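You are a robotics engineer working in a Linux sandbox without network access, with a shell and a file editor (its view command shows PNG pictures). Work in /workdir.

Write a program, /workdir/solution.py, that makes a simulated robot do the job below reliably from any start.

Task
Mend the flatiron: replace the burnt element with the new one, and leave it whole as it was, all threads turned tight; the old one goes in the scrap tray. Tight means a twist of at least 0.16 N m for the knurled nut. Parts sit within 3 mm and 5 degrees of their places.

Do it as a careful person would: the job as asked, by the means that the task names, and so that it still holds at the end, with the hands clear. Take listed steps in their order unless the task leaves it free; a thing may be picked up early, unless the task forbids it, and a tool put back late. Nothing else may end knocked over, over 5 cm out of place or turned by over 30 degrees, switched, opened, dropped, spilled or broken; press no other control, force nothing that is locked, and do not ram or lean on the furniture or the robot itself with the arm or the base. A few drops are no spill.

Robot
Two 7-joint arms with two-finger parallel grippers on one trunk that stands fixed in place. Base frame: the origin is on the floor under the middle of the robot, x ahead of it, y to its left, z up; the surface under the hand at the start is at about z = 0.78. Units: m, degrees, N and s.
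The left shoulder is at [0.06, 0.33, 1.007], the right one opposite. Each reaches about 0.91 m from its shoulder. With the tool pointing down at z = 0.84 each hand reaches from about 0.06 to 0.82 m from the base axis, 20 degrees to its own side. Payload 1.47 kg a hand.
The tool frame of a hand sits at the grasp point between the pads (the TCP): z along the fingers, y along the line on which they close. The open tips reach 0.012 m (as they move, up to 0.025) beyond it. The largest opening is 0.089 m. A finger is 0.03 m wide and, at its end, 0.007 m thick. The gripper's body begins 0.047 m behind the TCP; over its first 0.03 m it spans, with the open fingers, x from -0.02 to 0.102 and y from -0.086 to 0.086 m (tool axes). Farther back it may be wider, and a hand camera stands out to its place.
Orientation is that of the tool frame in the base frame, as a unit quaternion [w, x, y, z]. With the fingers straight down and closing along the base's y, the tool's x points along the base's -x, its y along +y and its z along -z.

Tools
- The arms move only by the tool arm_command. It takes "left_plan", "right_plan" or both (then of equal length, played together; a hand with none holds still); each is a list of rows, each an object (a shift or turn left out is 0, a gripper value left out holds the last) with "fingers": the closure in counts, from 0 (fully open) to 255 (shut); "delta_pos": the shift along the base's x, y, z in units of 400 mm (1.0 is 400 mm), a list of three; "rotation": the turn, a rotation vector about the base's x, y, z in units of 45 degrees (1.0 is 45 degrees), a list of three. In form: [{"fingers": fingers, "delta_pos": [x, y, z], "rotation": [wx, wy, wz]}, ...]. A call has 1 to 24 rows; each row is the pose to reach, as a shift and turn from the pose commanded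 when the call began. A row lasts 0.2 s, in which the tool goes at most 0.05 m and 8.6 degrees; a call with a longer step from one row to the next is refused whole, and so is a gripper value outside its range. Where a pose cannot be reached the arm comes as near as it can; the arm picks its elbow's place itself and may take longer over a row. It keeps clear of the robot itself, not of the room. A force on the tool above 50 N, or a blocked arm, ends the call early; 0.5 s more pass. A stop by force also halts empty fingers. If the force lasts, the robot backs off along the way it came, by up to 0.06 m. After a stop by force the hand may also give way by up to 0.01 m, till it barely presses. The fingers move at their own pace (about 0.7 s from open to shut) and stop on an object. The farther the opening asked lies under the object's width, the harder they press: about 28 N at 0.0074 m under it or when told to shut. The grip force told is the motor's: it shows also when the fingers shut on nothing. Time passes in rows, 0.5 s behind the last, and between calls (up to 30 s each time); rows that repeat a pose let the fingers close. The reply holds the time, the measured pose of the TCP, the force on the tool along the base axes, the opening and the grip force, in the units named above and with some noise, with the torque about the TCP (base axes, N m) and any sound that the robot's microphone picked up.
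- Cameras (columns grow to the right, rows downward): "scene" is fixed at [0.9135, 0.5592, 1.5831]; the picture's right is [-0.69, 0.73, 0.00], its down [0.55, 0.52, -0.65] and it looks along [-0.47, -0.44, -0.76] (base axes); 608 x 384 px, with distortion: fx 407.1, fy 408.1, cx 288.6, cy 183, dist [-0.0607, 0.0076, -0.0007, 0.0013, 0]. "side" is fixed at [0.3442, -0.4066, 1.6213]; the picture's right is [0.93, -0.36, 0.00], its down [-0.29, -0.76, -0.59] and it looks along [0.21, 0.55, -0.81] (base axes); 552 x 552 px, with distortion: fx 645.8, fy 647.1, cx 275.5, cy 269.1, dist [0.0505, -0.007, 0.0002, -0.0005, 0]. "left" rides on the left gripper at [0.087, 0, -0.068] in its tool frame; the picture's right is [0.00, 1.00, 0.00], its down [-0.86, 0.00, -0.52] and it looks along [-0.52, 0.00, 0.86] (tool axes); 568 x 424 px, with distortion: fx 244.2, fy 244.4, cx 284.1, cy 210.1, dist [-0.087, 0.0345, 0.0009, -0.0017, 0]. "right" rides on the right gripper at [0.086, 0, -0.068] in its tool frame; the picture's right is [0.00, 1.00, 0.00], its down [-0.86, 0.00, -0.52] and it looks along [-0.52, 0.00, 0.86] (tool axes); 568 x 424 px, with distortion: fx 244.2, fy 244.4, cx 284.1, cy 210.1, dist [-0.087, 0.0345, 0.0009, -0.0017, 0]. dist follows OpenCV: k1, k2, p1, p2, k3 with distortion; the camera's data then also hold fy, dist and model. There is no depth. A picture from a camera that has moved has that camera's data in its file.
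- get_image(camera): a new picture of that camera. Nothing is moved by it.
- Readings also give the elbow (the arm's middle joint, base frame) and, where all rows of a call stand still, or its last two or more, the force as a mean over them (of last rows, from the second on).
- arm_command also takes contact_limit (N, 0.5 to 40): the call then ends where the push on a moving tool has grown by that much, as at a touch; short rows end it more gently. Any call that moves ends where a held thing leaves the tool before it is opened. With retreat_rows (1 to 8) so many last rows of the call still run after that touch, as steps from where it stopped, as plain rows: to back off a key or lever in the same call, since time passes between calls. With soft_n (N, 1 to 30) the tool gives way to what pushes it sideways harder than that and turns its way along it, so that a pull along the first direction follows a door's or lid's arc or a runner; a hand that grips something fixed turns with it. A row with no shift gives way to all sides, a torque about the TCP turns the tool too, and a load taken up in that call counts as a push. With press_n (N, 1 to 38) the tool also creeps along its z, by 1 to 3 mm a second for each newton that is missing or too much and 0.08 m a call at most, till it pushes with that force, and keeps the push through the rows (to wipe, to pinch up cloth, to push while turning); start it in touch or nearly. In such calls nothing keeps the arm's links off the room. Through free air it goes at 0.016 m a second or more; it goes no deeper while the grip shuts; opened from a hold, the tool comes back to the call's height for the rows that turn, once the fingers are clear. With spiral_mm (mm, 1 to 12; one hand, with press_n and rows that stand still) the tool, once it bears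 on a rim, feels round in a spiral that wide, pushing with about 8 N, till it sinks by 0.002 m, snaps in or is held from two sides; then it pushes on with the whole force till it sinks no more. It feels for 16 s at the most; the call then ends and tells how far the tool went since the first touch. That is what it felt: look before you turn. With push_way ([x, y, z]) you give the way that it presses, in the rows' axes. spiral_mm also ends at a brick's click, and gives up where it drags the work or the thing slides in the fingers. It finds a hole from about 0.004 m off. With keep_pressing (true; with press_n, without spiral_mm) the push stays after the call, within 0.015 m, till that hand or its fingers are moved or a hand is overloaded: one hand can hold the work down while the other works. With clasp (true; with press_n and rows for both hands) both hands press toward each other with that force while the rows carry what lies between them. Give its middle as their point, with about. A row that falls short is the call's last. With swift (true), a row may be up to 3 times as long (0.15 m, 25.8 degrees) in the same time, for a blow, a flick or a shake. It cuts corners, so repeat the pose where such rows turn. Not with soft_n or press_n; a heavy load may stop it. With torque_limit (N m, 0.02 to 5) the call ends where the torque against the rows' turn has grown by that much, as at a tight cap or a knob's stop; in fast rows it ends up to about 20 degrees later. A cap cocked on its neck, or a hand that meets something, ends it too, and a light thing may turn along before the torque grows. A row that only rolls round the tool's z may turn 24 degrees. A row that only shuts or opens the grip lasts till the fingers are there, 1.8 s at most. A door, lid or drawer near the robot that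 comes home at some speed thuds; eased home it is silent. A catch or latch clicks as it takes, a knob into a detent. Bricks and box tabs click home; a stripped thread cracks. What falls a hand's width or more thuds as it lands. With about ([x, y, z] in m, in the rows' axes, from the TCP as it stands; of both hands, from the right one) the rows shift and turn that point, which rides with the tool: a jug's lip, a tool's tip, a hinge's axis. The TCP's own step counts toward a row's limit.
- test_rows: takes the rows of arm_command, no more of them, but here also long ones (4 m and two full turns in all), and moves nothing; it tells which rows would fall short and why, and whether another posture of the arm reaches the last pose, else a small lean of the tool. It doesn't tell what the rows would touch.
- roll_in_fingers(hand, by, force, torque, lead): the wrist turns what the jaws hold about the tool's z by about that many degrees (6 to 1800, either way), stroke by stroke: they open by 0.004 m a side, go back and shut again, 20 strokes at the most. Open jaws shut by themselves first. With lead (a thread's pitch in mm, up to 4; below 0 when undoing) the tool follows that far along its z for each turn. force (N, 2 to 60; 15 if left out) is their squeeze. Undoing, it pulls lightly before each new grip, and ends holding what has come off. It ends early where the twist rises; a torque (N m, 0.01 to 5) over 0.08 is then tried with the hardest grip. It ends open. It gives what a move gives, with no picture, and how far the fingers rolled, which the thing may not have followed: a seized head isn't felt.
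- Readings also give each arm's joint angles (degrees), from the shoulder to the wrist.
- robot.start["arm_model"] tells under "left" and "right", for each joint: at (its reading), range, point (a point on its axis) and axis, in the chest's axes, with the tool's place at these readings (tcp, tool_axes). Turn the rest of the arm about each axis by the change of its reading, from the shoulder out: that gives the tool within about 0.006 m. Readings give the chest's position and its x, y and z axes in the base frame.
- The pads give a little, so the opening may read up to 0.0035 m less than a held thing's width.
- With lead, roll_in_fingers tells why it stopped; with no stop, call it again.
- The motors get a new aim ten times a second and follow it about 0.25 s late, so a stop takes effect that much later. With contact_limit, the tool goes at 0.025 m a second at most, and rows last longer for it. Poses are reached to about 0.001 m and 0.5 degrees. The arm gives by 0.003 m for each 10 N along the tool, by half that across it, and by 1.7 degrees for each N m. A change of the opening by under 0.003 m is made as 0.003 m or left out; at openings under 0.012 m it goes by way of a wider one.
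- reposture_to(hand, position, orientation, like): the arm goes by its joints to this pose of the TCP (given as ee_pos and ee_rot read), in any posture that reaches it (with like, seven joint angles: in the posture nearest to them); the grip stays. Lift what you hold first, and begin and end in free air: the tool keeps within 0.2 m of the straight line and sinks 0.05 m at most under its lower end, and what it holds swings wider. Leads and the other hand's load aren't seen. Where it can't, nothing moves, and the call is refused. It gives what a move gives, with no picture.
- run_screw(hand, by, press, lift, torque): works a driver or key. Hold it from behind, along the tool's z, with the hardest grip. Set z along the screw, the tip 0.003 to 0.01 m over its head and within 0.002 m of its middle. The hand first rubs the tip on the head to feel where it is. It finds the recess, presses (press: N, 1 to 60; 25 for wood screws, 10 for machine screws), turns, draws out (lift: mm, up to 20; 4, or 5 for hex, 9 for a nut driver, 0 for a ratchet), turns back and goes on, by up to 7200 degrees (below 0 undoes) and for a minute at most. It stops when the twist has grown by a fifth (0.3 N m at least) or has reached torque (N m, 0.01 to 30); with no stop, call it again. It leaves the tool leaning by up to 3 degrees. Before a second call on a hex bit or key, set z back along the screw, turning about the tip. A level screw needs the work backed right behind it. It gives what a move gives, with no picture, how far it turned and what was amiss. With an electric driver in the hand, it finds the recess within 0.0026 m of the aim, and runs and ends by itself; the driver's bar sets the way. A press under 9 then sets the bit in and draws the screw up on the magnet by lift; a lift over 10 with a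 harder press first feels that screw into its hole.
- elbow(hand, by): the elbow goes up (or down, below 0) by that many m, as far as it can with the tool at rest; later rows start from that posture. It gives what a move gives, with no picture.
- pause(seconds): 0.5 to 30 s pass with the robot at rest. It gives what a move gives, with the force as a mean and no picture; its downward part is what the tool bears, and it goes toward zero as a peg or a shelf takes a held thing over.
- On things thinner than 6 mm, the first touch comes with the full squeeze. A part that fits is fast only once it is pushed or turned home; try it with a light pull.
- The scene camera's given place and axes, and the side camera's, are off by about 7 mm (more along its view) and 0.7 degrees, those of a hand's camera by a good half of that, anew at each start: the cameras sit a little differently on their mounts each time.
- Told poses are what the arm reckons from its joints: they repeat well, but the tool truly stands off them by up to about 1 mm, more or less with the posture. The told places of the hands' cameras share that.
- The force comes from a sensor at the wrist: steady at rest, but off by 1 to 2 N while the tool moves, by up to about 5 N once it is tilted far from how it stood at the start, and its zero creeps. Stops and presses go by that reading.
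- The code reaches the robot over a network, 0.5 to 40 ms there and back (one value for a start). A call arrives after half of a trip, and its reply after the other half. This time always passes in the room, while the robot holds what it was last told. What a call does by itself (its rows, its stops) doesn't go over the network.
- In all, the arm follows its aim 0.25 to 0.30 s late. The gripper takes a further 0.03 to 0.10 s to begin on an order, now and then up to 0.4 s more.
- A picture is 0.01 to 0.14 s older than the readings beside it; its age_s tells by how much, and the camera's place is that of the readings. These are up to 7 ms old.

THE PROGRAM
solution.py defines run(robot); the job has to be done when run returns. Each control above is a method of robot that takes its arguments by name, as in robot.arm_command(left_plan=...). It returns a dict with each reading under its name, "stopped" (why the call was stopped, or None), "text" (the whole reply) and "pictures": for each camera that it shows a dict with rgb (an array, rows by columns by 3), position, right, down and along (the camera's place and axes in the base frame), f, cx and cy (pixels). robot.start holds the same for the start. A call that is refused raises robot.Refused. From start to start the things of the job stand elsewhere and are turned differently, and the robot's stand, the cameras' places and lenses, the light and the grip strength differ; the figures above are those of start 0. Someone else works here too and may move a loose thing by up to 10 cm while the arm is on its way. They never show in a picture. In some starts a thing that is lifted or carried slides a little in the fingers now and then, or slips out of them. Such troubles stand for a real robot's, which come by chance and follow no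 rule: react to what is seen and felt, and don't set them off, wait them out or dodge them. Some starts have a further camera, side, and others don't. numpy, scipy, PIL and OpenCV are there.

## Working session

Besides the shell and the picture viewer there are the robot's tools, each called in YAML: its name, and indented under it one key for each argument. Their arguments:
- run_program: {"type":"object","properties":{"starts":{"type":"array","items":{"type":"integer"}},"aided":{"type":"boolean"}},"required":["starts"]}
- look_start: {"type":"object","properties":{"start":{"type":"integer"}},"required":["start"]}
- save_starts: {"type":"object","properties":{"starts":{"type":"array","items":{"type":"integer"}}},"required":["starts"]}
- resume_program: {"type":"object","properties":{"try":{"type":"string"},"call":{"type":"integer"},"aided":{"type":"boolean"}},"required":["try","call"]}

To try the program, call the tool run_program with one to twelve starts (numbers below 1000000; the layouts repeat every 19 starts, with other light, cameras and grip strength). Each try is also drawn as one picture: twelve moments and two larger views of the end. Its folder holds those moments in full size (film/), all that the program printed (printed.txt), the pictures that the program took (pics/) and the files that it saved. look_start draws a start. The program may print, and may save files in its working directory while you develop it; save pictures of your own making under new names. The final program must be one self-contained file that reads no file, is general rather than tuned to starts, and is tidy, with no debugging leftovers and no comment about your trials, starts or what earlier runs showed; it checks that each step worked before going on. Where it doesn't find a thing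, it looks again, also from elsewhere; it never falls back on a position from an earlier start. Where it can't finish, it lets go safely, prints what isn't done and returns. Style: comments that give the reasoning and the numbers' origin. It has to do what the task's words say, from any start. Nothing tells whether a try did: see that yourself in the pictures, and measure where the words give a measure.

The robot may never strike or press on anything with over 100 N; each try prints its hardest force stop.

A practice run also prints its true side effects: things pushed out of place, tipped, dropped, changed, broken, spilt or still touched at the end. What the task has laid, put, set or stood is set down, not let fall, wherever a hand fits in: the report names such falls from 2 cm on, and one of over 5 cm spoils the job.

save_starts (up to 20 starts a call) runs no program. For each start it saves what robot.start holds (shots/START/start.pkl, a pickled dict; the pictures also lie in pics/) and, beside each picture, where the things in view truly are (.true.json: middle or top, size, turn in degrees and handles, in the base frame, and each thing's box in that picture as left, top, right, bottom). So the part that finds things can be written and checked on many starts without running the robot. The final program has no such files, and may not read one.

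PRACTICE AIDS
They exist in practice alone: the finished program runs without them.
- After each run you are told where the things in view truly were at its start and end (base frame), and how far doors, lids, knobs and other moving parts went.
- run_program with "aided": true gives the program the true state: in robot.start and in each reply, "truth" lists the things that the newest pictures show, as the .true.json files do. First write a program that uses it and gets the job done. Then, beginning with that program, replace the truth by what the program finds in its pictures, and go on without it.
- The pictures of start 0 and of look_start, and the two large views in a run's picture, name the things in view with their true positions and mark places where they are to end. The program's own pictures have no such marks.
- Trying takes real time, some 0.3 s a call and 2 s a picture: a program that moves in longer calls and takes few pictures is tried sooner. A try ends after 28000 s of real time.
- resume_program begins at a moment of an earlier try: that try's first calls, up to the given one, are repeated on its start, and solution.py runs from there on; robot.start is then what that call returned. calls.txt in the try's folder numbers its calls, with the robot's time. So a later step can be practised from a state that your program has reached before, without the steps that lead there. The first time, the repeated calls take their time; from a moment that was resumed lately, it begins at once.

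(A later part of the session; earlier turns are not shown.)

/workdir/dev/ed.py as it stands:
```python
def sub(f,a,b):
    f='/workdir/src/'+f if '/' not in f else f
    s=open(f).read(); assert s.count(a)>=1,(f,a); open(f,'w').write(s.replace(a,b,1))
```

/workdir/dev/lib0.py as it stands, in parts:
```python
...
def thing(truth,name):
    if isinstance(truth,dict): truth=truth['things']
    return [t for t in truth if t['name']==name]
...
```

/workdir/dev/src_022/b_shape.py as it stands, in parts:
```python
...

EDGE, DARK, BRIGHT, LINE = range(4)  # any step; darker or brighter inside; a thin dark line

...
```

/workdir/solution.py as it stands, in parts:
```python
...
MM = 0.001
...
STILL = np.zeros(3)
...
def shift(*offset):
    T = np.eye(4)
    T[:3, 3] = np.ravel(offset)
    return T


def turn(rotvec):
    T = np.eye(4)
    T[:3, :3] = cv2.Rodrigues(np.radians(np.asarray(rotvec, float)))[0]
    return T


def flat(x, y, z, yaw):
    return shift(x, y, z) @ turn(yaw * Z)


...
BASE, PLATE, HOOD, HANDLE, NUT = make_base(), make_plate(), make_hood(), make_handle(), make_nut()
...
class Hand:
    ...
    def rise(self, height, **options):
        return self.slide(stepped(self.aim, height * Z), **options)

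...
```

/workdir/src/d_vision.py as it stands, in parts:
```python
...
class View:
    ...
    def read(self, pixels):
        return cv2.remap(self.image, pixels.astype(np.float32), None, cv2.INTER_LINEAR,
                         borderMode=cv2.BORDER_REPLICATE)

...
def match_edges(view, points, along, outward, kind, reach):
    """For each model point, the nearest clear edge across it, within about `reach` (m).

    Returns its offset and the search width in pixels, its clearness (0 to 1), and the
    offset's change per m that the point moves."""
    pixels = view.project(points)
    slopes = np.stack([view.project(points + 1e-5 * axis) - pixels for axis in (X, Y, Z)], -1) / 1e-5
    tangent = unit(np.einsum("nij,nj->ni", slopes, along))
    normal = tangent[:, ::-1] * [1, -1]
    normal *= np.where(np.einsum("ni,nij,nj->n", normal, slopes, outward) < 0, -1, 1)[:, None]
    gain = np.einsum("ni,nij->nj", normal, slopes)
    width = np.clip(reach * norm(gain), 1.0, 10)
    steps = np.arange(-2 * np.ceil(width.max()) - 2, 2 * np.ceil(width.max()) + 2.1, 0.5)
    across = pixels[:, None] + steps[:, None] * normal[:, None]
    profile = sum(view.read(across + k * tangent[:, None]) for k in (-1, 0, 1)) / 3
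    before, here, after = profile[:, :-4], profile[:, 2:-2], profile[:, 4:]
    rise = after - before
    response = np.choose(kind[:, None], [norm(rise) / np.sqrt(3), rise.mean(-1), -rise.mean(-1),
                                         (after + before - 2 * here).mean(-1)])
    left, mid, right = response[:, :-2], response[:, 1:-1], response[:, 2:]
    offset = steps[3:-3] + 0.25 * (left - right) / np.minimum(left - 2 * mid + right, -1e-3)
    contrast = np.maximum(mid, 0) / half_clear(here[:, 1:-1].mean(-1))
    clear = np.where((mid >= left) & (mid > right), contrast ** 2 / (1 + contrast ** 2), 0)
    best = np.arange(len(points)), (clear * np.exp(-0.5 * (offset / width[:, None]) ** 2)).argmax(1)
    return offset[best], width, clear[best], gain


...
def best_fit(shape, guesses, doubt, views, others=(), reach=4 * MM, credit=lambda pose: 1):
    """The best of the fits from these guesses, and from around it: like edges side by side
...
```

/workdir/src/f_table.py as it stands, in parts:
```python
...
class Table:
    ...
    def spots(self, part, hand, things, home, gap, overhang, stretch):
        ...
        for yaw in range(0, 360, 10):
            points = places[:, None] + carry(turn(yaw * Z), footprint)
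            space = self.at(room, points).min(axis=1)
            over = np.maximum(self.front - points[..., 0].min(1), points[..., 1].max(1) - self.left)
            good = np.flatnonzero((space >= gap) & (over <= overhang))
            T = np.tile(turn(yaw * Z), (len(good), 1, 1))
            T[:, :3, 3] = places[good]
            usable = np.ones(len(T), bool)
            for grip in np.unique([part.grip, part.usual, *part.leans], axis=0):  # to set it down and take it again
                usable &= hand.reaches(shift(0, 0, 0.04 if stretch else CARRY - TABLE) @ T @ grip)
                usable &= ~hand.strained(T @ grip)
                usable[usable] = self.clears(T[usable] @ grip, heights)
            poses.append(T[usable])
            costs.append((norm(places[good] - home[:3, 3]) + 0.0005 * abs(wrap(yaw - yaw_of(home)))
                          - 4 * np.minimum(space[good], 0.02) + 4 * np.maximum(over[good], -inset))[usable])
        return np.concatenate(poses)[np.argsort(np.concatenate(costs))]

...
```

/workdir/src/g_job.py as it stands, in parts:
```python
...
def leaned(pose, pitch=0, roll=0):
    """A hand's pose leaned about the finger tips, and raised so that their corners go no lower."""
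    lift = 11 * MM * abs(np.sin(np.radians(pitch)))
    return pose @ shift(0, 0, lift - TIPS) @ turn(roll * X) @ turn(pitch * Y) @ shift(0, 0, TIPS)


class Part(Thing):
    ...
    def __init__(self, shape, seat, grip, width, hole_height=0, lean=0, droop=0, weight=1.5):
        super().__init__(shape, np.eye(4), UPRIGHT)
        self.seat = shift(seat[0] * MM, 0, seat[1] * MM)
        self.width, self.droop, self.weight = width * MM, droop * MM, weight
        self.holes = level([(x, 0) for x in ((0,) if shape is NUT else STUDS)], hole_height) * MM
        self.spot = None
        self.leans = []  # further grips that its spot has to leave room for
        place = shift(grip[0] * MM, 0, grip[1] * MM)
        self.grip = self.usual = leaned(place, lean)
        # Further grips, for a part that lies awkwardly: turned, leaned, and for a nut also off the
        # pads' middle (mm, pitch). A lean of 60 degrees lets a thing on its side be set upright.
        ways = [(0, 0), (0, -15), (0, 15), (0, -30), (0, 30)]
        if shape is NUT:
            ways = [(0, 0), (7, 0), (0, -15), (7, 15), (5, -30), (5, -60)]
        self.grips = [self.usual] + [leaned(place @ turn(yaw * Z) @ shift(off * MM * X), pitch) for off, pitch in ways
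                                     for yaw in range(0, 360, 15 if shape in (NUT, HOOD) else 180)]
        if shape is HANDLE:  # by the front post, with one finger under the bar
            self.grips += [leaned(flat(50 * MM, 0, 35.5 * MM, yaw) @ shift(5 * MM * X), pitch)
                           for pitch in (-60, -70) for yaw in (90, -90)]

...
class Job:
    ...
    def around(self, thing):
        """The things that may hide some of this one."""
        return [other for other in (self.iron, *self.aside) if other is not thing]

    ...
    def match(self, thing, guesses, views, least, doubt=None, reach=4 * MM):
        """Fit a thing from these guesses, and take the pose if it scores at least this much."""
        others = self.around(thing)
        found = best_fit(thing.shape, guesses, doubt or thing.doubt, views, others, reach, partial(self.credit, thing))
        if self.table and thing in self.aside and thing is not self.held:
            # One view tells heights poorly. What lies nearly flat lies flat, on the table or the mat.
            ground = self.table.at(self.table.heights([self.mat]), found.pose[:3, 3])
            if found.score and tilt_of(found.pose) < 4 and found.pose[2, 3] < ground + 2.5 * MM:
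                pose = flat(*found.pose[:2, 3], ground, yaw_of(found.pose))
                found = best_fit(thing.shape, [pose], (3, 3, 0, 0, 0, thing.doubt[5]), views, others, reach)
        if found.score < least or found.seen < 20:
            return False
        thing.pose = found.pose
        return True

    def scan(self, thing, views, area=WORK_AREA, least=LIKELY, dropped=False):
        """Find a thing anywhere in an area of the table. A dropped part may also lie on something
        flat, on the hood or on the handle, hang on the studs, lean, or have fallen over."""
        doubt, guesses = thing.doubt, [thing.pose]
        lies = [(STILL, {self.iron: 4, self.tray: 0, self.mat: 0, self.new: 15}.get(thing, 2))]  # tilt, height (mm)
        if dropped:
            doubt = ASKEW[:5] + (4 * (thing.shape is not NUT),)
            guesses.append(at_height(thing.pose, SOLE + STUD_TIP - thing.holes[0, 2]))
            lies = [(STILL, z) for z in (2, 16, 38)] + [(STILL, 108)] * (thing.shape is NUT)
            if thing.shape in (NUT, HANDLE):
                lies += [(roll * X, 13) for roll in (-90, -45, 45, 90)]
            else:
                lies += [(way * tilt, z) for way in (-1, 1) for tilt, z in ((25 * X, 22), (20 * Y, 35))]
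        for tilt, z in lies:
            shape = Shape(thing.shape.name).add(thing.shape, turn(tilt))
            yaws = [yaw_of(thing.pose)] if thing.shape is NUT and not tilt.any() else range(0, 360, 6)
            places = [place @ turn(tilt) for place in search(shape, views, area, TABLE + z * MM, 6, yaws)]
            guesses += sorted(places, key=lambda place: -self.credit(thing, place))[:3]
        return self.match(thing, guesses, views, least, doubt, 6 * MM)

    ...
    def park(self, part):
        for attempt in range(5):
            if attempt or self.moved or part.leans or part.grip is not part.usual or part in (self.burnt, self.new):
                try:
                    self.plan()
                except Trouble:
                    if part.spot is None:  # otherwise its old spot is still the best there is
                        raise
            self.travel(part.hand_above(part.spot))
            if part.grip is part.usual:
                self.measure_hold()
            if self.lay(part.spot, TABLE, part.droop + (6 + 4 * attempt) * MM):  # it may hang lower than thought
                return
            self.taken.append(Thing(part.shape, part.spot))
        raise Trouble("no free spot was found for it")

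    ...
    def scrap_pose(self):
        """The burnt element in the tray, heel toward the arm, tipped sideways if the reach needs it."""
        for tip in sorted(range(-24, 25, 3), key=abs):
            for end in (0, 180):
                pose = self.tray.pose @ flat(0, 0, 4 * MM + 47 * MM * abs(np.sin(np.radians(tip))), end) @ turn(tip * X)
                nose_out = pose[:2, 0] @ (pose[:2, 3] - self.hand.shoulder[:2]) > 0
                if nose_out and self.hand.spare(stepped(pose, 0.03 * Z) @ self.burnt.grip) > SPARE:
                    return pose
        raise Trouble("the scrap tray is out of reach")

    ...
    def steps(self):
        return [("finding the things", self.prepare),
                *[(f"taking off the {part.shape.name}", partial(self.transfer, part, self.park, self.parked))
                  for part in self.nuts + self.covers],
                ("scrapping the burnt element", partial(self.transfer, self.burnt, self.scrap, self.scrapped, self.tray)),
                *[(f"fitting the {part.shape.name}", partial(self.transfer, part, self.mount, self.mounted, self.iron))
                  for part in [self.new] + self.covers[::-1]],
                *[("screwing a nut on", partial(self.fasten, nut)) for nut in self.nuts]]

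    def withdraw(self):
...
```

```bash
cd /workdir; cat > /tmp/e.py <<'P'
exec(open('/workdir/dev/ed.py').read())
sub('b_shape.py','EDGE, DARK, BRIGHT, LINE = range(4)  # any step; darker or brighter inside; a thin dark line','EDGE, DARK, LINE = range(3)  # kinds of edge: any step; darker inside; a thin dark line')
sub('d_vision.py','''rise.mean(-1), -rise.mean(-1),
''','''rise.mean(-1),
''')
sub('f_table.py','''            for grip in np.unique([part.grip, part.usual, *part.leans], axis=0):  # to set it down and take it again
''','''            for grip in np.unique([part.grip, part.usual, *part.leans], axis=0):  # to lay it and to take it
''')
sub('g_job.py','''        self.grips = [self.usual] + [leaned(place @ turn(yaw * Z) @ shift(off * MM * X), pitch) for off, pitch in ways
                                     for yaw in range(0, 360, 15 if shape in (NUT, HOOD) else 180)]
''','''        yaws = range(0, 360, 15 if shape in (NUT, HOOD) else 180)
        self.grips = [self.usual] + [leaned(place @ turn(yaw * Z) @ shift(off * MM * X), pitch)
                                     for off, pitch in ways for yaw in yaws]
''')
sub('g_job.py','''        others = self.around(thing)
        found = best_fit(thing.shape, guesses, doubt or thing.doubt, views, others, reach, partial(self.credit, thing))
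''','''        others, credit = self.around(thing), partial(self.credit, thing)
        found = best_fit(thing.shape, guesses, doubt or thing.doubt, views, others, reach, credit)
''')
sub('g_job.py','''        lies = [(STILL, {self.iron: 4, self.tray: 0, self.mat: 0, self.new: 15}.get(thing, 2))]  # tilt, height (mm)
''','''        height = {self.iron: 4, self.tray: 0, self.mat: 0, self.new: 15}.get(thing, 2)
        lies = [(STILL, height)]  # tilt, and height above the table in mm
''')
sub('g_job.py','''        for attempt in range(5):
            if attempt or self.moved or part.leans or part.grip is not part.usual or part in (self.burnt, self.new):
''','''        unplanned = part.leans or part.grip is not part.usual or part in (self.burnt, self.new)
        for attempt in range(5):
            if attempt or unplanned or self.moved:
''')
sub('g_job.py','''            for end in (0, 180):
                pose = self.tray.pose @ flat(0, 0, 4 * MM + 47 * MM * abs(np.sin(np.radians(tip))), end) @ turn(tip * X)
''','''            height = (4 + 47 * abs(np.sin(np.radians(tip)))) * MM  # the tray's floor; half the element's width
            for end in (0, 180):
                pose = self.tray.pose @ flat(0, 0, height, end) @ turn(tip * X)
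''')
sub('g_job.py','''        return [("finding the things", self.prepare),
                *[(f"taking off the {part.shape.name}", partial(self.transfer, part, self.park, self.parked))
                  for part in self.nuts + self.covers],
                ("scrapping the burnt element", partial(self.transfer, self.burnt, self.scrap, self.scrapped, self.tray)),
                *[(f"fitting the {part.shape.name}", partial(self.transfer, part, self.mount, self.mounted, self.iron))
                  for part in [self.new] + self.covers[::-1]],
                *[("screwing a nut on", partial(self.fasten, nut)) for nut in self.nuts]]
''','''        def step(verb, part, *how):
            return f"{verb} the {part.shape.name}", partial(self.transfer, part, *how)

        return [("finding the things", self.prepare),
                *[step("taking off", part, self.park, self.parked) for part in self.nuts + self.covers],
                step("scrapping", self.burnt, self.scrap, self.scrapped, self.tray),
                *[step("fitting", part, self.mount, self.mounted, self.iron)
                  for part in [self.new] + self.covers[::-1]],
                *[("screwing a nut on", partial(self.fasten, nut)) for nut in self.nuts]]
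''')
P
python3 /tmp/e.py; ./build.sh; awk 'length>112 {print FILENAME":"FNR": "length": "$0}' solution.py;  timeout 500 python3 dev/smoke.py 1 2>&1 | tail -3; grep -n "BRIGHT" dev/*.py | head -3
```

```text
1605 lines
solution.py:312: 113:     pose[:3, :3] = Rotation.from_matrix(np.array([picture[k] for k in ("right", "down", "along")]).T).as_matrix()
solution.py:805: 114:         self.left = self.rim(greys[:, strip].transpose(0, 2, 1), self.ys, self.ys > element.pose[1, 3] + 0.03, -1)
solution.py:878: 113:         for gap, overhang, stretch in ((14, -10, 0), (10, 0, 0), (8, 15, 0), (8, 15, 1), (6, 30, 1), (3, 40, 1)):
solution.py:1218: 114:             cost += 4 * (norm(np.array([carry(pose - failed, UNDERSIDE[::20]) for pose in poses])).mean(1) < 0.02)
solution.py:1316: 113:             if self.lay(part.spot, TABLE, part.droop + (6 + 4 * attempt) * MM):  # it may hang lower than thought
  grasp nut 608 s spare 0.059
The flatiron is mended, and the burnt element is in the scrap tray.
674.9999999999995 58
```

run_program:
  starts: [1000,1001,1002,1003,1004,1005,1006,1007,1008,1009,1010,1011]
  aided: false

```text
start 1000: the program ran to its end; ended at 931 s after 494 calls; force stops 0; side effects: none; picture: runs/023_start1000/film.png
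truly, at the start (base frame, m): flatiron base middle [0.584, 0.15, 0.843], turned -97.0 degrees; new element middle [0.602, 0.522, 0.804], turned 59.0 degrees; chrome hood middle [0.584, 0.15, 0.812], turned -97.0 degrees; red flatiron handle middle [0.587, 0.169, 0.853], turned -97.0 degrees; knurled nut middle [0.592, 0.209, 0.894], turned -97.0 degrees; knurled nut middle [0.579, 0.11, 0.894], turned -97.0 degrees; scrap top [0.578, -0.128, 0.784], turned -90.0 degrees; scrap tray middle [0.578, -0.128, 0.791], turned -90.0 degrees; grey silicone mat middle [0.584, 0.15, 0.782], turned -97.0 degrees
truly, at the end (base frame, m): flatiron base middle [0.585, 0.15, 0.843], turned -97.0 degrees; new element middle [0.586, 0.151, 0.8], turned -97.0 degrees; chrome hood middle [0.586, 0.15, 0.812], turned -97.0 degrees; red flatiron handle middle [0.588, 0.169, 0.853], turned -97.0 degrees; knurled nut middle [0.592, 0.209, 0.894], turned 34.0 degrees; knurled nut middle [0.58, 0.11, 0.894], turned 88.0 degrees; burnt element middle [0.579, -0.137, 0.792], turned -90.0 degrees; scrap top [0.578, -0.128, 0.784], turned -90.0 degrees; element rest middle [0.619, 0.449, 0.788], turned -98.0 degrees; grey silicone mat middle [0.584, 0.15, 0.782], turned -97.0 degrees
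truly, parts that move: large fibre router front antenna turns from 4 (shut) to 95 (open) degrees: 4.4 at the start, 4.4 to 4.4 on the way, 4.4 at the end; bit case lid turns from 0 (shut) to 165 (open) degrees: -0 at the start, -0 to -0 on the way, -0 at the end
nut: it slipped out of the fingers
handle: it slipped out of the fingers
The flatiron is mended, and the burnt element is in the scrap tray.

start 1001: the program ran to its end; ended at 836 s after 433 calls; force stops 0; side effects: none; picture: runs/023_start1001/film.png
truly, at the start (base frame, m): flatiron base middle [0.59, 0.087, 0.843], turned -96.0 degrees; new element middle [0.565, 0.359, 0.802], turned 103.0 degrees; chrome hood middle [0.59, 0.087, 0.812], turned -96.0 degrees; red flatiron handle middle [0.592, 0.106, 0.853], turned -96.0 degrees; knurled nut middle [0.596, 0.146, 0.894], turned -96.0 degrees; knurled nut middle [0.586, 0.047, 0.894], turned -96.0 degrees; scrap top [0.572, -0.211, 0.784], turned -76.0 degrees; scrap tray middle [0.572, -0.211, 0.791], turned -76.0 degrees; grey silicone mat middle [0.59, 0.087, 0.782], turned -96.0 degrees
truly, at the end (base frame, m): flatiron base middle [0.59, 0.088, 0.843], turned -96.0 degrees; new element middle [0.591, 0.089, 0.8], turned -96.0 degrees; chrome hood middle [0.591, 0.088, 0.812], turned -96.0 degrees; red flatiron handle middle [0.593, 0.107, 0.853], turned -97.0 degrees; knurled nut middle [0.597, 0.147, 0.894], turned 88.0 degrees; knurled nut middle [0.586, 0.047, 0.894], turned 93.0 degrees; burnt element middle [0.575, -0.221, 0.792], turned -76.0 degrees; scrap top [0.572, -0.211, 0.784], turned -76.0 degrees; element rest middle [0.619, 0.357, 0.788], turned -80.0 degrees
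The flatiron is mended, and the burnt element is in the scrap tray.

start 1002: the program ran to its end; ended at 982 s after 474 calls; force stops 0; side effects: none; picture: runs/023_start1002/film.png
truly, at the start (base frame, m): flatiron base middle [0.572, 0.194, 0.843], turned -93.0 degrees; new element middle [0.567, 0.517, 0.798], turned -154.0 degrees; chrome hood middle [0.572, 0.194, 0.812], turned -93.0 degrees; red flatiron handle middle [0.573, 0.213, 0.853], turned -93.0 degrees; knurled nut middle [0.575, 0.253, 0.894], turned -93.0 degrees; knurled nut middle [0.57, 0.153, 0.894], turned -93.0 degrees; scrap top [0.579, -0.135, 0.784], turned -92.0 degrees; scrap tray middle [0.579, -0.135, 0.791], turned -92.0 degrees; grey silicone mat middle [0.572, 0.194, 0.782], turned -93.0 degrees; element rest middle [0.66, 0.453, 0.788], turned -89.0 degrees
truly, at the end (base frame, m): flatiron base middle [0.572, 0.194, 0.843], turned -93.0 degrees; new element middle [0.572, 0.195, 0.8], turned -94.0 degrees; chrome hood middle [0.572, 0.194, 0.812], turned -93.0 degrees; red flatiron handle middle [0.574, 0.214, 0.853], turned -93.0 degrees; knurled nut middle [0.576, 0.253, 0.894], turned 83.0 degrees; knurled nut middle [0.57, 0.154, 0.894], turned 92.0 degrees; burnt element middle [0.579, -0.144, 0.792], turned -92.0 degrees; scrap top [0.579, -0.135, 0.784], turned -92.0 degrees; grey silicone mat middle [0.572, 0.194, 0.782], turned -93.0 degrees; element rest middle [0.66, 0.453, 0.788], turned -89.0 degrees
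truly, parts that move: large fibre router front antenna turns from 4 (shut) to 95 (open) degrees: 4.4 at the start, 4.4 to 4.4 on the way, 4.4 at the end
nut: the fingers did not get round it
The flatiron is mended, and the burnt element is in the scrap tray.

start 1003: the program ran to its end; ended at 913 s after 461 calls; force stops 0; side effects: none; picture: runs/023_start1003/film.png
truly, at the start (base frame, m): flatiron base middle [0.663, 0.079, 0.843], turned -80.0 degrees; new element middle [0.663, 0.438, 0.804], turned 98.0 degrees; chrome hood middle [0.663, 0.079, 0.812], turned -80.0 degrees; red flatiron handle middle [0.66, 0.097, 0.853], turned -80.0 degrees; knurled nut middle [0.654, 0.137, 0.894], turned -80.0 degrees; knurled nut middle [0.67, 0.039, 0.894], turned -80.0 degrees; scrap top [0.652, -0.202, 0.784], turned -87.0 degrees; scrap tray middle [0.652, -0.202, 0.791], turned -87.0 degrees
truly, at the end (base frame, m): flatiron base middle [0.665, 0.08, 0.843], turned -80.0 degrees; new element middle [0.665, 0.08, 0.8], turned -80.0 degrees; chrome hood middle [0.665, 0.079, 0.812], turned -80.0 degrees; red flatiron handle middle [0.662, 0.099, 0.853], turned -80.0 degrees; knurled nut middle [0.654, 0.139, 0.894], turned 119.0 degrees; knurled nut middle [0.672, 0.04, 0.894], turned 132.0 degrees; burnt element middle [0.655, -0.218, 0.792], turned -87.0 degrees; scrap top [0.652, -0.203, 0.784], turned -87.0 degrees; element rest middle [0.715, 0.388, 0.788], turned -58.0 degrees
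hood: it slipped out of the fingers
The flatiron is mended, and the burnt element is in the scrap tray.

start 1004: the program ran to its end; ended at 835 s after 425 calls; force stops 0; side effects: none; picture: runs/023_start1004/film.png
truly, at the start (base frame, m): flatiron base middle [0.503, 0.144, 0.843], turned -97.0 degrees; new element middle [0.556, 0.356, 0.802], turned -27.0 degrees; chrome hood middle [0.503, 0.144, 0.812], turned -97.0 degrees; red flatiron handle middle [0.505, 0.163, 0.853], turned -97.0 degrees; knurled nut middle [0.51, 0.203, 0.894], turned -97.0 degrees; knurled nut middle [0.498, 0.103, 0.894], turned -97.0 degrees; scrap top [0.517, -0.143, 0.784], turned -98.0 degrees; grey silicone mat middle [0.503, 0.144, 0.782], turned -97.0 degrees; element rest middle [0.581, 0.42, 0.788], turned -94.0 degrees; scrap tray middle [0.517, -0.143, 0.791], turned -98.0 degrees
truly, at the end (base frame, m): flatiron base middle [0.503, 0.145, 0.843], turned -97.0 degrees; new element middle [0.503, 0.146, 0.8], turned -97.0 degrees; chrome hood middle [0.503, 0.145, 0.812], turned -97.0 degrees; red flatiron handle middle [0.506, 0.165, 0.853], turned -98.0 degrees; knurled nut middle [0.51, 0.204, 0.894], turned 71.0 degrees; knurled nut middle [0.498, 0.105, 0.894], turned 94.0 degrees; burnt element middle [0.516, -0.151, 0.792], turned -98.0 degrees; scrap top [0.517, -0.143, 0.784], turned -98.0 degrees; element rest middle [0.581, 0.42, 0.788], turned -94.0 degrees; grey silicone mat middle [0.503, 0.144, 0.782], turned -97.0 degrees
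truly, parts that move: large fibre router front antenna turns from 4 (shut) to 95 (open) degrees: 4.4 at the start, 4.4 to 4.4 on the way, 4.4 at the end; bit case lid turns from 0 (shut) to 165 (open) degrees: -0 at the start, -0 to -0 on the way, -0 at the end
The flatiron is mended, and the burnt element is in the scrap tray.

start 1005: the program ran to its end; ended at 854 s after 439 calls; force stops 0; side effects: none; picture: runs/023_start1005/film.png
truly, at the start (base frame, m): flatiron base middle [0.683, 0.251, 0.843], turned -79.0 degrees; new element middle [0.683, 0.526, 0.803], turned 55.0 degrees; chrome hood middle [0.683, 0.251, 0.812], turned -79.0 degrees; red flatiron handle middle [0.679, 0.269, 0.853], turned -79.0 degrees; knurled nut middle [0.671, 0.309, 0.894], turned -79.0 degrees; knurled nut middle [0.691, 0.211, 0.894], turned -79.0 degrees; scrap top [0.631, -0.085, 0.784], turned -95.0 degrees; scrap tray middle [0.631, -0.085, 0.791], turned -95.0 degrees; grey silicone mat middle [0.683, 0.251, 0.782], turned -79.0 degrees
truly, at the end (base frame, m): flatiron base middle [0.683, 0.251, 0.843], turned -79.0 degrees; new element middle [0.683, 0.251, 0.8], turned -79.0 degrees; chrome hood middle [0.684, 0.25, 0.812], turned -78.0 degrees; red flatiron handle middle [0.68, 0.27, 0.853], turned -79.0 degrees; knurled nut middle [0.671, 0.309, 0.894], turned 106.0 degrees; knurled nut middle [0.691, 0.211, 0.894], turned 115.0 degrees; burnt element middle [0.629, -0.095, 0.792], turned -95.0 degrees; scrap top [0.631, -0.085, 0.784], turned -95.0 degrees; grey silicone mat middle [0.683, 0.251, 0.782], turned -79.0 degrees
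The flatiron is mended, and the burnt element is in the scrap tray.

start 1006: the program ran to its end; ended at 853 s after 436 calls; force stops 0; side effects: none; picture: runs/023_start1006/film.png
truly, at the start (base frame, m): flatiron base middle [0.602, 0.23, 0.843], turned -103.0 degrees; new element middle [0.63, 0.565, 0.804], turned 112.0 degrees; chrome hood middle [0.602, 0.23, 0.812], turned -103.0 degrees; red flatiron handle middle [0.607, 0.248, 0.853], turned -103.0 degrees; knurled nut middle [0.616, 0.288, 0.894], turned -103.0 degrees; knurled nut middle [0.593, 0.19, 0.894], turned -103.0 degrees; scrap top [0.63, -0.077, 0.784], turned -92.0 degrees; grey silicone mat middle [0.603, 0.23, 0.782], turned -103.0 degrees; scrap tray middle [0.63, -0.077, 0.791], turned -92.0 degrees
truly, at the end (base frame, m): flatiron base middle [0.602, 0.23, 0.843], turned -103.0 degrees; new element middle [0.603, 0.231, 0.8], turned -103.0 degrees; chrome hood middle [0.603, 0.23, 0.812], turned -103.0 degrees; red flatiron handle middle [0.607, 0.249, 0.853], turned -103.0 degrees; knurled nut middle [0.616, 0.288, 0.894], turned 54.0 degrees; knurled nut middle [0.593, 0.191, 0.894], turned 64.0 degrees; burnt element middle [0.63, -0.085, 0.792], turned -92.0 degrees; scrap top [0.63, -0.077, 0.784], turned -92.0 degrees; grey silicone mat middle [0.603, 0.23, 0.782], turned -103.0 degrees; element rest middle [0.66, 0.515, 0.788], turned -71.0 degrees
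truly, parts that move: bit case lid turns from 0 (shut) to 165 (open) degrees: -0 at the start, -0 to -0 on the way, -0 at the end; large fibre router front antenna turns from 4 (shut) to 95 (open) degrees: 4.4 at the start, 4.4 to 4.4 on the way, 4.4 at the end
The flatiron is mended, and the burnt element is in the scrap tray.

start 1007: the program ran to its end; ended at 863 s after 455 calls; force stops 0; side effects: none; picture: runs/023_start1007/film.png
truly, at the start (base frame, m): flatiron base middle [0.539, 0.17, 0.843], turned -91.0 degrees; new element middle [0.489, 0.404, 0.8], turned 176.0 degrees; chrome hood middle [0.539, 0.17, 0.812], turned -91.0 degrees; red flatiron handle middle [0.54, 0.189, 0.853], turned -91.0 degrees; knurled nut middle [0.54, 0.23, 0.894], turned -91.0 degrees; knurled nut middle [0.538, 0.13, 0.894], turned -91.0 degrees; scrap top [0.537, -0.113, 0.784], turned -91.0 degrees; grey silicone mat middle [0.539, 0.17, 0.782], turned -91.0 degrees; element rest middle [0.553, 0.438, 0.788], turned -65.0 degrees; scrap tray middle [0.537, -0.113, 0.791], turned -91.0 degrees
truly, at the end (base frame, m): flatiron base middle [0.539, 0.171, 0.843], turned -92.0 degrees; new element middle [0.54, 0.172, 0.8], turned -91.0 degrees; chrome hood middle [0.54, 0.171, 0.812], turned -92.0 degrees; red flatiron handle middle [0.541, 0.191, 0.853], turned -92.0 degrees; knurled nut middle [0.541, 0.231, 0.894], turned 74.0 degrees; knurled nut middle [0.538, 0.131, 0.894], turned 100.0 degrees; burnt element middle [0.537, -0.122, 0.792], turned -91.0 degrees; scrap top [0.537, -0.113, 0.784], turned -91.0 degrees; element rest middle [0.553, 0.438, 0.788], turned -65.0 degrees; grey silicone mat middle [0.539, 0.171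, 0.782], turned -91.0 degrees
The flatiron is mended, and the burnt element is in the scrap tray.

start 1008: the program ran to its end; ended at 901 s after 458 calls; force stops 0; side effects: none; picture: runs/023_start1008/film.png
truly, at the start (base frame, m): flatiron base middle [0.667, 0.179, 0.843], turned -81.0 degrees; new element middle [0.609, 0.426, 0.801], turned 139.0 degrees; chrome hood middle [0.667, 0.179, 0.812], turned -81.0 degrees; red flatiron handle middle [0.664, 0.198, 0.853], turned -81.0 degrees; knurled nut middle [0.657, 0.238, 0.894], turned -81.0 degrees; knurled nut middle [0.674, 0.139, 0.894], turned -81.0 degrees; scrap top [0.628, -0.1, 0.784], turned -80.0 degrees; scrap tray middle [0.628, -0.1, 0.791], turned -80.0 degrees
truly, at the end (base frame, m): flatiron base middle [0.667, 0.179, 0.843], turned -81.0 degrees; new element middle [0.666, 0.18, 0.8], turned -80.0 degrees; chrome hood middle [0.668, 0.179, 0.812], turned -80.0 degrees; red flatiron handle middle [0.664, 0.198, 0.853], turned -80.0 degrees; knurled nut middle [0.657, 0.238, 0.894], turned 97.0 degrees; knurled nut middle [0.674, 0.139, 0.894], turned 110.0 degrees; burnt element middle [0.63, -0.109, 0.792], turned -80.0 degrees; scrap top [0.628, -0.1, 0.784], turned -80.0 degrees; element rest middle [0.674, 0.49, 0.788], turned -90.0 degrees
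truly, parts that move: large fibre router front antenna turns from 4 (shut) to 95 (open) degrees: 4.4 at the start, 4.4 to 4.4 on the way, 4.4 at the end
The flatiron is mended, and the burnt element is in the scrap tray.

start 1009: the program ran to its end; ended at 892 s after 463 calls; force stops 0; side effects: none; picture: runs/023_start1009/film.png
truly, at the start (base frame, m): flatiron base middle [0.731, 0.202, 0.843], turned -93.0 degrees; new element middle [0.702, 0.558, 0.804], turned 164.0 degrees; chrome hood middle [0.731, 0.202, 0.812], turned -93.0 degrees; red flatiron handle middle [0.732, 0.221, 0.853], turned -93.0 degrees; knurled nut middle [0.734, 0.261, 0.894], turned -93.0 degrees; knurled nut middle [0.729, 0.161, 0.894], turned -93.0 degrees; scrap top [0.692, -0.136, 0.784], turned -76.0 degrees; scrap tray middle [0.692, -0.136, 0.791], turned -76.0 degrees
truly, at the end (base frame, m): flatiron base middle [0.714, 0.206, 0.843], turned -93.0 degrees; new element middle [0.714, 0.206, 0.8], turned -93.0 degrees; chrome hood middle [0.713, 0.205, 0.812], turned -93.0 degrees; red flatiron handle middle [0.715, 0.225, 0.853], turned -93.0 degrees; knurled nut middle [0.716, 0.265, 0.894], turned 81.0 degrees; knurled nut middle [0.712, 0.165, 0.894], turned 91.0 degrees; burnt element middle [0.694, -0.148, 0.792], turned -76.0 degrees; scrap top [0.692, -0.136, 0.784], turned -76.0 degrees
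truly, parts that move: large fibre router front antenna turns from 4 (shut) to 95 (open) degrees: 4.4 at the start, 4.4 to 4.4 on the way, 4.4 at the end
The flatiron is mended, and the burnt element is in the scrap tray.

start 1010: the program ran to its end; ended at 869 s after 448 calls; force stops 0; side effects: none; picture: runs/023_start1010/film.png
truly, at the start (base frame, m): flatiron base middle [0.607, 0.152, 0.843], turned -104.0 degrees; new element middle [0.554, 0.41, 0.798], turned 114.0 degrees; chrome hood middle [0.607, 0.152, 0.812], turned -104.0 degrees; red flatiron handle middle [0.612, 0.171, 0.853], turned -104.0 degrees; knurled nut middle [0.621, 0.21, 0.894], turned -104.0 degrees; knurled nut middle [0.598, 0.113, 0.894], turned -104.0 degrees; scrap top [0.538, -0.157, 0.784], turned -98.0 degrees; scrap tray middle [0.538, -0.157, 0.791], turned -98.0 degrees; grey silicone mat middle [0.607, 0.152, 0.782], turned -104.0 degrees
truly, at the end (base frame, m): flatiron base middle [0.607, 0.154, 0.843], turned -104.0 degrees; new element middle [0.607, 0.154, 0.8], turned -104.0 degrees; chrome hood middle [0.608, 0.154, 0.812], turned -104.0 degrees; red flatiron handle middle [0.612, 0.173, 0.853], turned -104.0 degrees; knurled nut middle [0.621, 0.212, 0.894], turned 67.0 degrees; knurled nut middle [0.597, 0.114, 0.894], turned 70.0 degrees; burnt element middle [0.537, -0.166, 0.792], turned -98.0 degrees; scrap top [0.538, -0.157, 0.784], turned -98.0 degrees; element rest middle [0.618, 0.448, 0.788], turned -72.0 degrees; grey silicone mat middle [0.608, 0.153, 0.782], turned -103.0 degrees
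The flatiron is mended, and the burnt element is in the scrap tray.

start 1011: the program ran to its end; ended at 841 s after 430 calls; force stops 0; side effects: none; picture: runs/023_start1011/film.png
truly, at the start (base frame, m): flatiron base middle [0.624, 0.218, 0.843], turned -89.0 degrees; new element middle [0.585, 0.477, 0.802], turned 145.0 degrees; chrome hood middle [0.624, 0.218, 0.812], turned -89.0 degrees; red flatiron handle middle [0.624, 0.237, 0.853], turned -89.0 degrees; knurled nut middle [0.623, 0.277, 0.894], turned -89.0 degrees; knurled nut middle [0.624, 0.178, 0.894], turned -89.0 degrees; scrap top [0.636, -0.054, 0.784], turned -98.0 degrees; scrap tray middle [0.636, -0.054, 0.791], turned -98.0 degrees; grey silicone mat middle [0.624, 0.218, 0.782], turned -89.0 degrees
truly, at the end (base frame, m): flatiron base middle [0.623, 0.218, 0.843], turned -90.0 degrees; new element middle [0.623, 0.219, 0.8], turned -90.0 degrees; chrome hood middle [0.623, 0.218, 0.812], turned -90.0 degrees; red flatiron handle middle [0.623, 0.238, 0.853], turned -89.0 degrees; knurled nut middle [0.623, 0.278, 0.894], turned 83.0 degrees; knurled nut middle [0.623, 0.178, 0.894], turned 93.0 degrees; burnt element middle [0.635, -0.062, 0.792], turned -98.0 degrees; scrap top [0.636, -0.054, 0.784], turned -98.0 degrees; element rest middle [0.619, 0.487, 0.788], turned -75.0 degrees; grey silicone mat middle [0.624, 0.218, 0.782], turned -89.0 degrees
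truly, parts that move: large fibre router front antenna turns from 4 (shut) to 95 (open) degrees: 4.4 at the start, 4.4 to 4.4 on the way, 4.4 at the end
The flatiron is mended, and the burnt element is in the scrap tray.
```

View /workdir/runs/023_start1002/film.png

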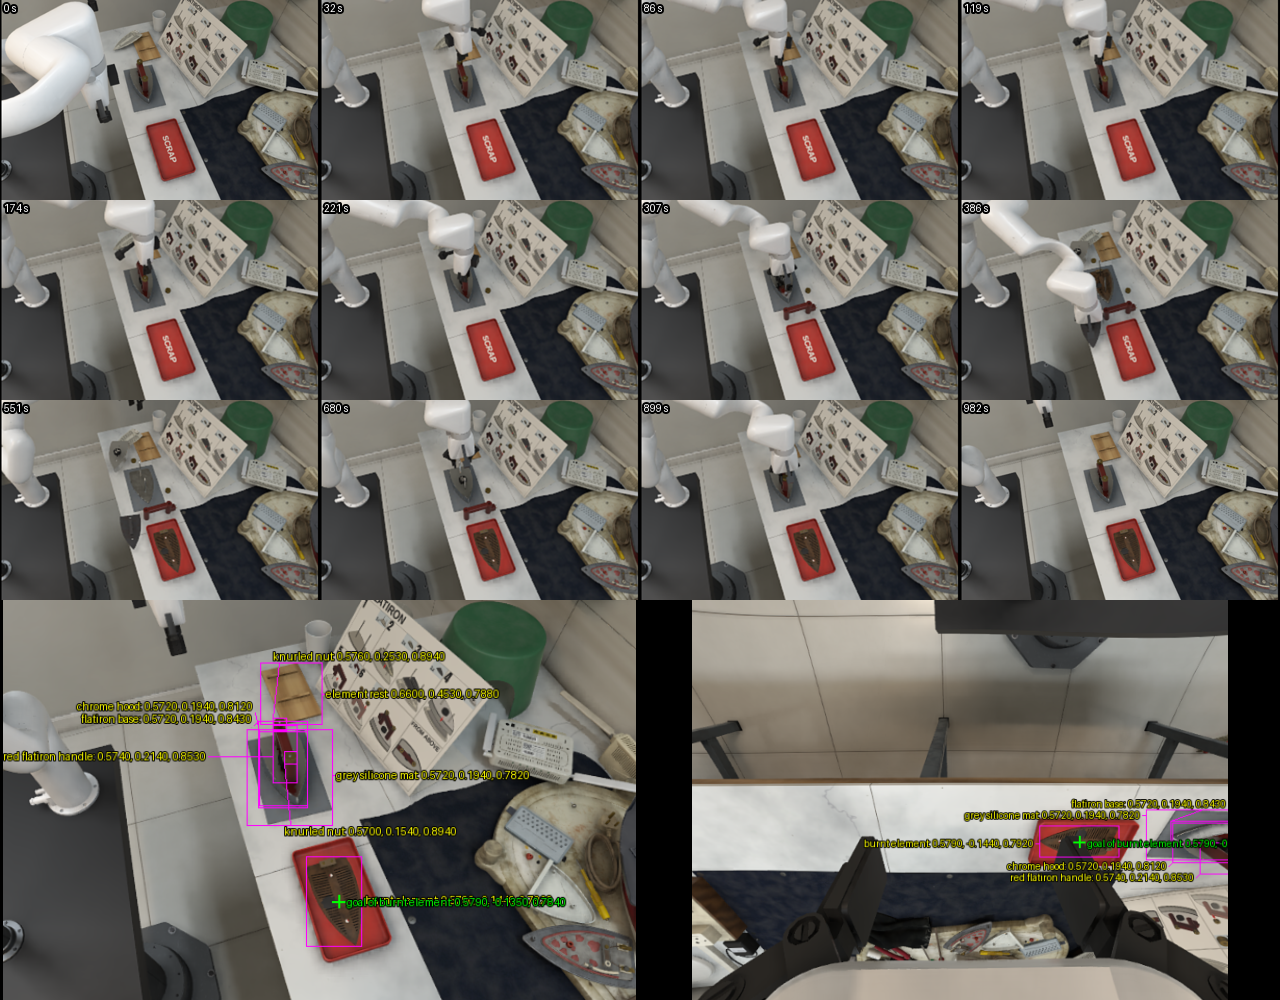

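```bash
cd /workdir; cp solution.py dev/solution_023.py; cp -r src dev/src_023; ls runs/023_start1002 runs/023_start1002/pics | head -30; head -20 runs/023_start1002/calls.txt | cut -c1-220
```

```text
runs/023_start1002:
calls.txt
film
film.png
pics
printed.txt
solution.py

runs/023_start1002/pics:
000_left.json
000_left.png
000_right.json
000_right.png
000_scene.json
000_scene.png
000_side.json
000_side.png
006_left.json
006_left.png
010_left.json
010_left.png
014_left.json
014_left.png
018_left.json
018_left.png
021_left.json
021_left.png
025_left.json
025_left.png
029_left.json
1 2.7 s arm_command
2 4.3 s arm_command
3 5.8 s reposture_to
4 6.8 s pause
5 6.9 s get_image
6 13.7 s reposture_to
7 14.7 s pause
8 14.8 s get_image
9 26.6 s reposture_to
10 27.6 s pause
11 27.6 s get_image
12 30.7 s reposture_to
13 31.7 s pause
14 31.8 s get_image
15 34.8 s reposture_to
16 35.8 s pause
17 35.9 s get_image
18 50.7 s reposture_to
19 51.8 s pause
20 51.8 s get_image
```

```bash
cd /workdir; for r in 1002 1001; do grep get_image runs/023_start$r/calls.txt | awk '{printf "%s@%s ",$1,$2}'; echo; done; cat runs/023_start1002/printed.txt; cat dev/mont.py
```

```text
5@6.9 8@14.8 11@27.6 14@31.8 17@35.9 20@51.8 23@58.5 28@67.9 30@72.8 55@148.9 65@164.8 70@170.2 94@239.4 104@255.1 109@261.7 116@277.5 126@293.5 131@300.2 138@317.9 147@332.0 152@339.4 161@361.7 167@379.5 177@395.6 181@402.9 185@410.9 197@435.5 208@456.7 212@463.8 217@469.2 221@477.2 224@486.4 227@490.6 230@494.8 233@510.7 236@518.5 246@568.6 250@574.1 260@589.9 263@592.5 268@599.2 276@615.7 280@620.2 288@633.1 290@634.8 295@640.3 298@644.8 306@660.7 310@666.5 318@678.4 321@680.8 326@686.6 333@701.2 337@706.3 345@717.9 348@720.4 353@725.9 364@743.7 367@747.9 370@752.1 374@765.5 385@785.7 392@794.5 398@800.4 424@872.9 429@878.3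 437@894.5 441@900.2 447@906.6 
5@11.5 8@19.3 11@30.9 14@34.9 17@38.9 20@54.8 23@60.7 28@69.5 30@73.7 54@145.6 64@161.0 69@165.7 93@235.9 103@251.0 108@255.9 114@269.3 123@283.6 128@290.4 136@309.3 146@325.0 151@334.2 160@353.0 170@368.3 174@376.0 178@383.5 189@406.8 200@427.1 204@433.7 209@439.0 214@446.8 224@467.9 228@473.7 238@488.9 241@491.4 246@496.6 254@512.0 258@516.5 266@529.3 269@531.8 274@538.8 282@556.0 286@561.5 294@573.2 297@575.5 302@580.1 309@593.3 314@599.1 322@610.5 325@612.9 330@619.7 338@634.8 343@641.5 349@647.6 384@728.2 389@734.6 397@750.0 402@756.5 408@762.5 
nut: the fingers did not get round it
The flatiron is mended, and the burnt element is in the scrap tray.
import sys,cv2,numpy as np
def mont(files,out,cols=3,scale=1.0,crop=None):
    ims=[]
    for f in files:
        im=cv2.imread(f) if isinstance(f,str) else f
        if crop: im=im[crop[1]:crop[3],crop[0]:crop[2]]
        if scale!=1: im=cv2.resize(im,None,fx=scale,fy=scale,interpolation=cv2.INTER_CUBIC if scale>1 else cv2.INTER_AREA)
        ims.append(im)
    h=max(i.shape[0] for i in ims); w=max(i.shape[1] for i in ims)
    rows=(len(ims)+cols-1)//cols
    M=np.zeros((rows*h,cols*w,3),np.uint8)
    for k,i in enumerate(ims):
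        M[k//cols*h:k//cols*h+i.shape[0],k%cols*w:k%cols*w+i.shape[1]]=i
    cv2.imwrite(out,M)
if __name__=='__main__':
    mont(sys.argv[4:],sys.argv[1],int(sys.argv[2]),float(sys.argv[3]))
```

```bash
cd /workdir; ls runs/023_start1002/pics/*_left.png | wc -l; P=runs/023_start1002/pics; python3 dev/mont.py v/a1002.png 4 0.8 $P/218_left.png $P/222_left.png $P/225_left.png $P/228_left.png $P/231_left.png $P/234_left.png $P/237_left.png $P/247_left.png $P/365_left.png $P/368_left.png $P/371_left.png $P/375_left.png $P/386_left.png $P/393_left.png $P/399_left.png; sed -n 236,247p runs/023_start1002/calls.txt | tr '\n' ';'; sed -n 353,400p runs/023_start1002/calls.txt | tr '\n' ';'
```

```text
70
236 518.5 s get_image;237 551.3 s reposture_to;238 553.3 s arm_command;239 557.9 s arm_command;240 559.5 s arm_command;241 560.6 s arm_command;242 562.8 s arm_command;243 564.3 s arm_command;244 567.5 s arm_command;245 568.5 s pause;246 568.6 s get_image;247 571.3 s arm_command;353 725.9 s get_image;354 727.2 s arm_command;355 732.6 s arm_command;356 734.3 s arm_command;357 735.7 s arm_command;358 737.3 s arm_command;359 738.3 s arm_command;360 739.7 s arm_command;361 740.8 s arm_command;362 742.6 s reposture_to;363 743.6 s pause;364 743.7 s get_image;365 746.8 s reposture_to;366 747.8 s pause;367 747.9 s get_image;368 751.0 s reposture_to;369 752.0 s pause;370 752.1 s get_image;371 763.2 s reposture_to;372 764.4 s arm_command;373 765.4 s pause;374 765.5 s get_image;375 766.9 s arm_command;376 768.8 s reposture_to;377 770.0 s arm_command;378 775.4 s arm_command;379 777.1 s arm_command;380 778.5 s arm_command;381 780.7 s arm_command;382 782.2 s arm_command;383 784.6 s arm_command;384 785.6 s pause;385 785.7 s get_image;386 788.1 s arm_command;387 789.1 s arm_command;388 790.8 s arm_command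;389 792.4 s arm_command;390 793.4 s arm_command;391 794.5 s pause;392 794.5 s get_image;393 796.0 s arm_command;394 797.1 s arm_command;395 798.1 s arm_command;396 799.3 s arm_command;397 800.3 s pause;398 800.4 s get_image;399 801.8 s arm_command;400 807.3 s reposture_to;[ WARN:0@0.010] global loadsave.cpp:275 findDecoder imread_('runs/023_start1002/pics/218_left.png'): can't open/read file: check file path/integrity
Traceback (most recent call last):
  File "/workdir/dev/mont.py", line 16, in <module>
    mont(sys.argv[4:],sys.argv[1],int(sys.argv[2]),float(sys.argv[3]))
    ~~~~^^^^^^^^^^^^^^^^^^^^^^^^^^^^^^^^^^^^^^^^^^^^^^^^^^^^^^^^^^^^^^
  File "/workdir/dev/mont.py", line 7, in mont
    if scale!=1: im=cv2.resize(im,None,fx=scale,fy=scale,interpolation=cv2.INTER_CUBIC if scale>1 else cv2.INTER_AREA)
                    ~~~~~~~~~~^^^^^^^^^^^^^^^^^^^^^^^^^^^^^^^^^^^^^^^^^^^^^^^^^^^^^^^^^^^^^^^^^^^^^^^^^^^^^^^^^^^^^^^^
cv2.error: OpenCV(4.12.0) /io/opencv/modules/imgproc/src/resize.cpp:4208: error: (-215:Assertion failed) !ssize.empty() in function 'resize'
```

View /workdir/v/a1002.png

```text
The path /workdir/v/a1002.png does not exist. Please provide a valid path.
```

```bash
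cd /workdir; F=($(ls runs/023_start1002/pics/*_left.png)); echo ${F[@]##*/} | sed 's/_left.png//g'; python3 dev/mont.py v/a1002.png 4 0.8 ${F[30]} ${F[31]} ${F[32]} ${F[33]} ${F[34]} ${F[35]} ${F[36]} ${F[37]} ${F[57]} ${F[58]} ${F[59]} ${F[60]} ${F[61]} ${F[62]} ${F[63]} ${F[64]}
```

```text
000 006 010 014 018 021 025 029 035 038 072 084 089 119 130 136 144 155 160 168 178 183 194 200 211 215 220 233 245 249 254 258 262 265 268 271 275 286 290 301 304 309 318 322 330 332 337 341 349 353 361 365 370 377 381 390 393 398 409 412 415 420 431 438 444 472 477 485 490 496
```

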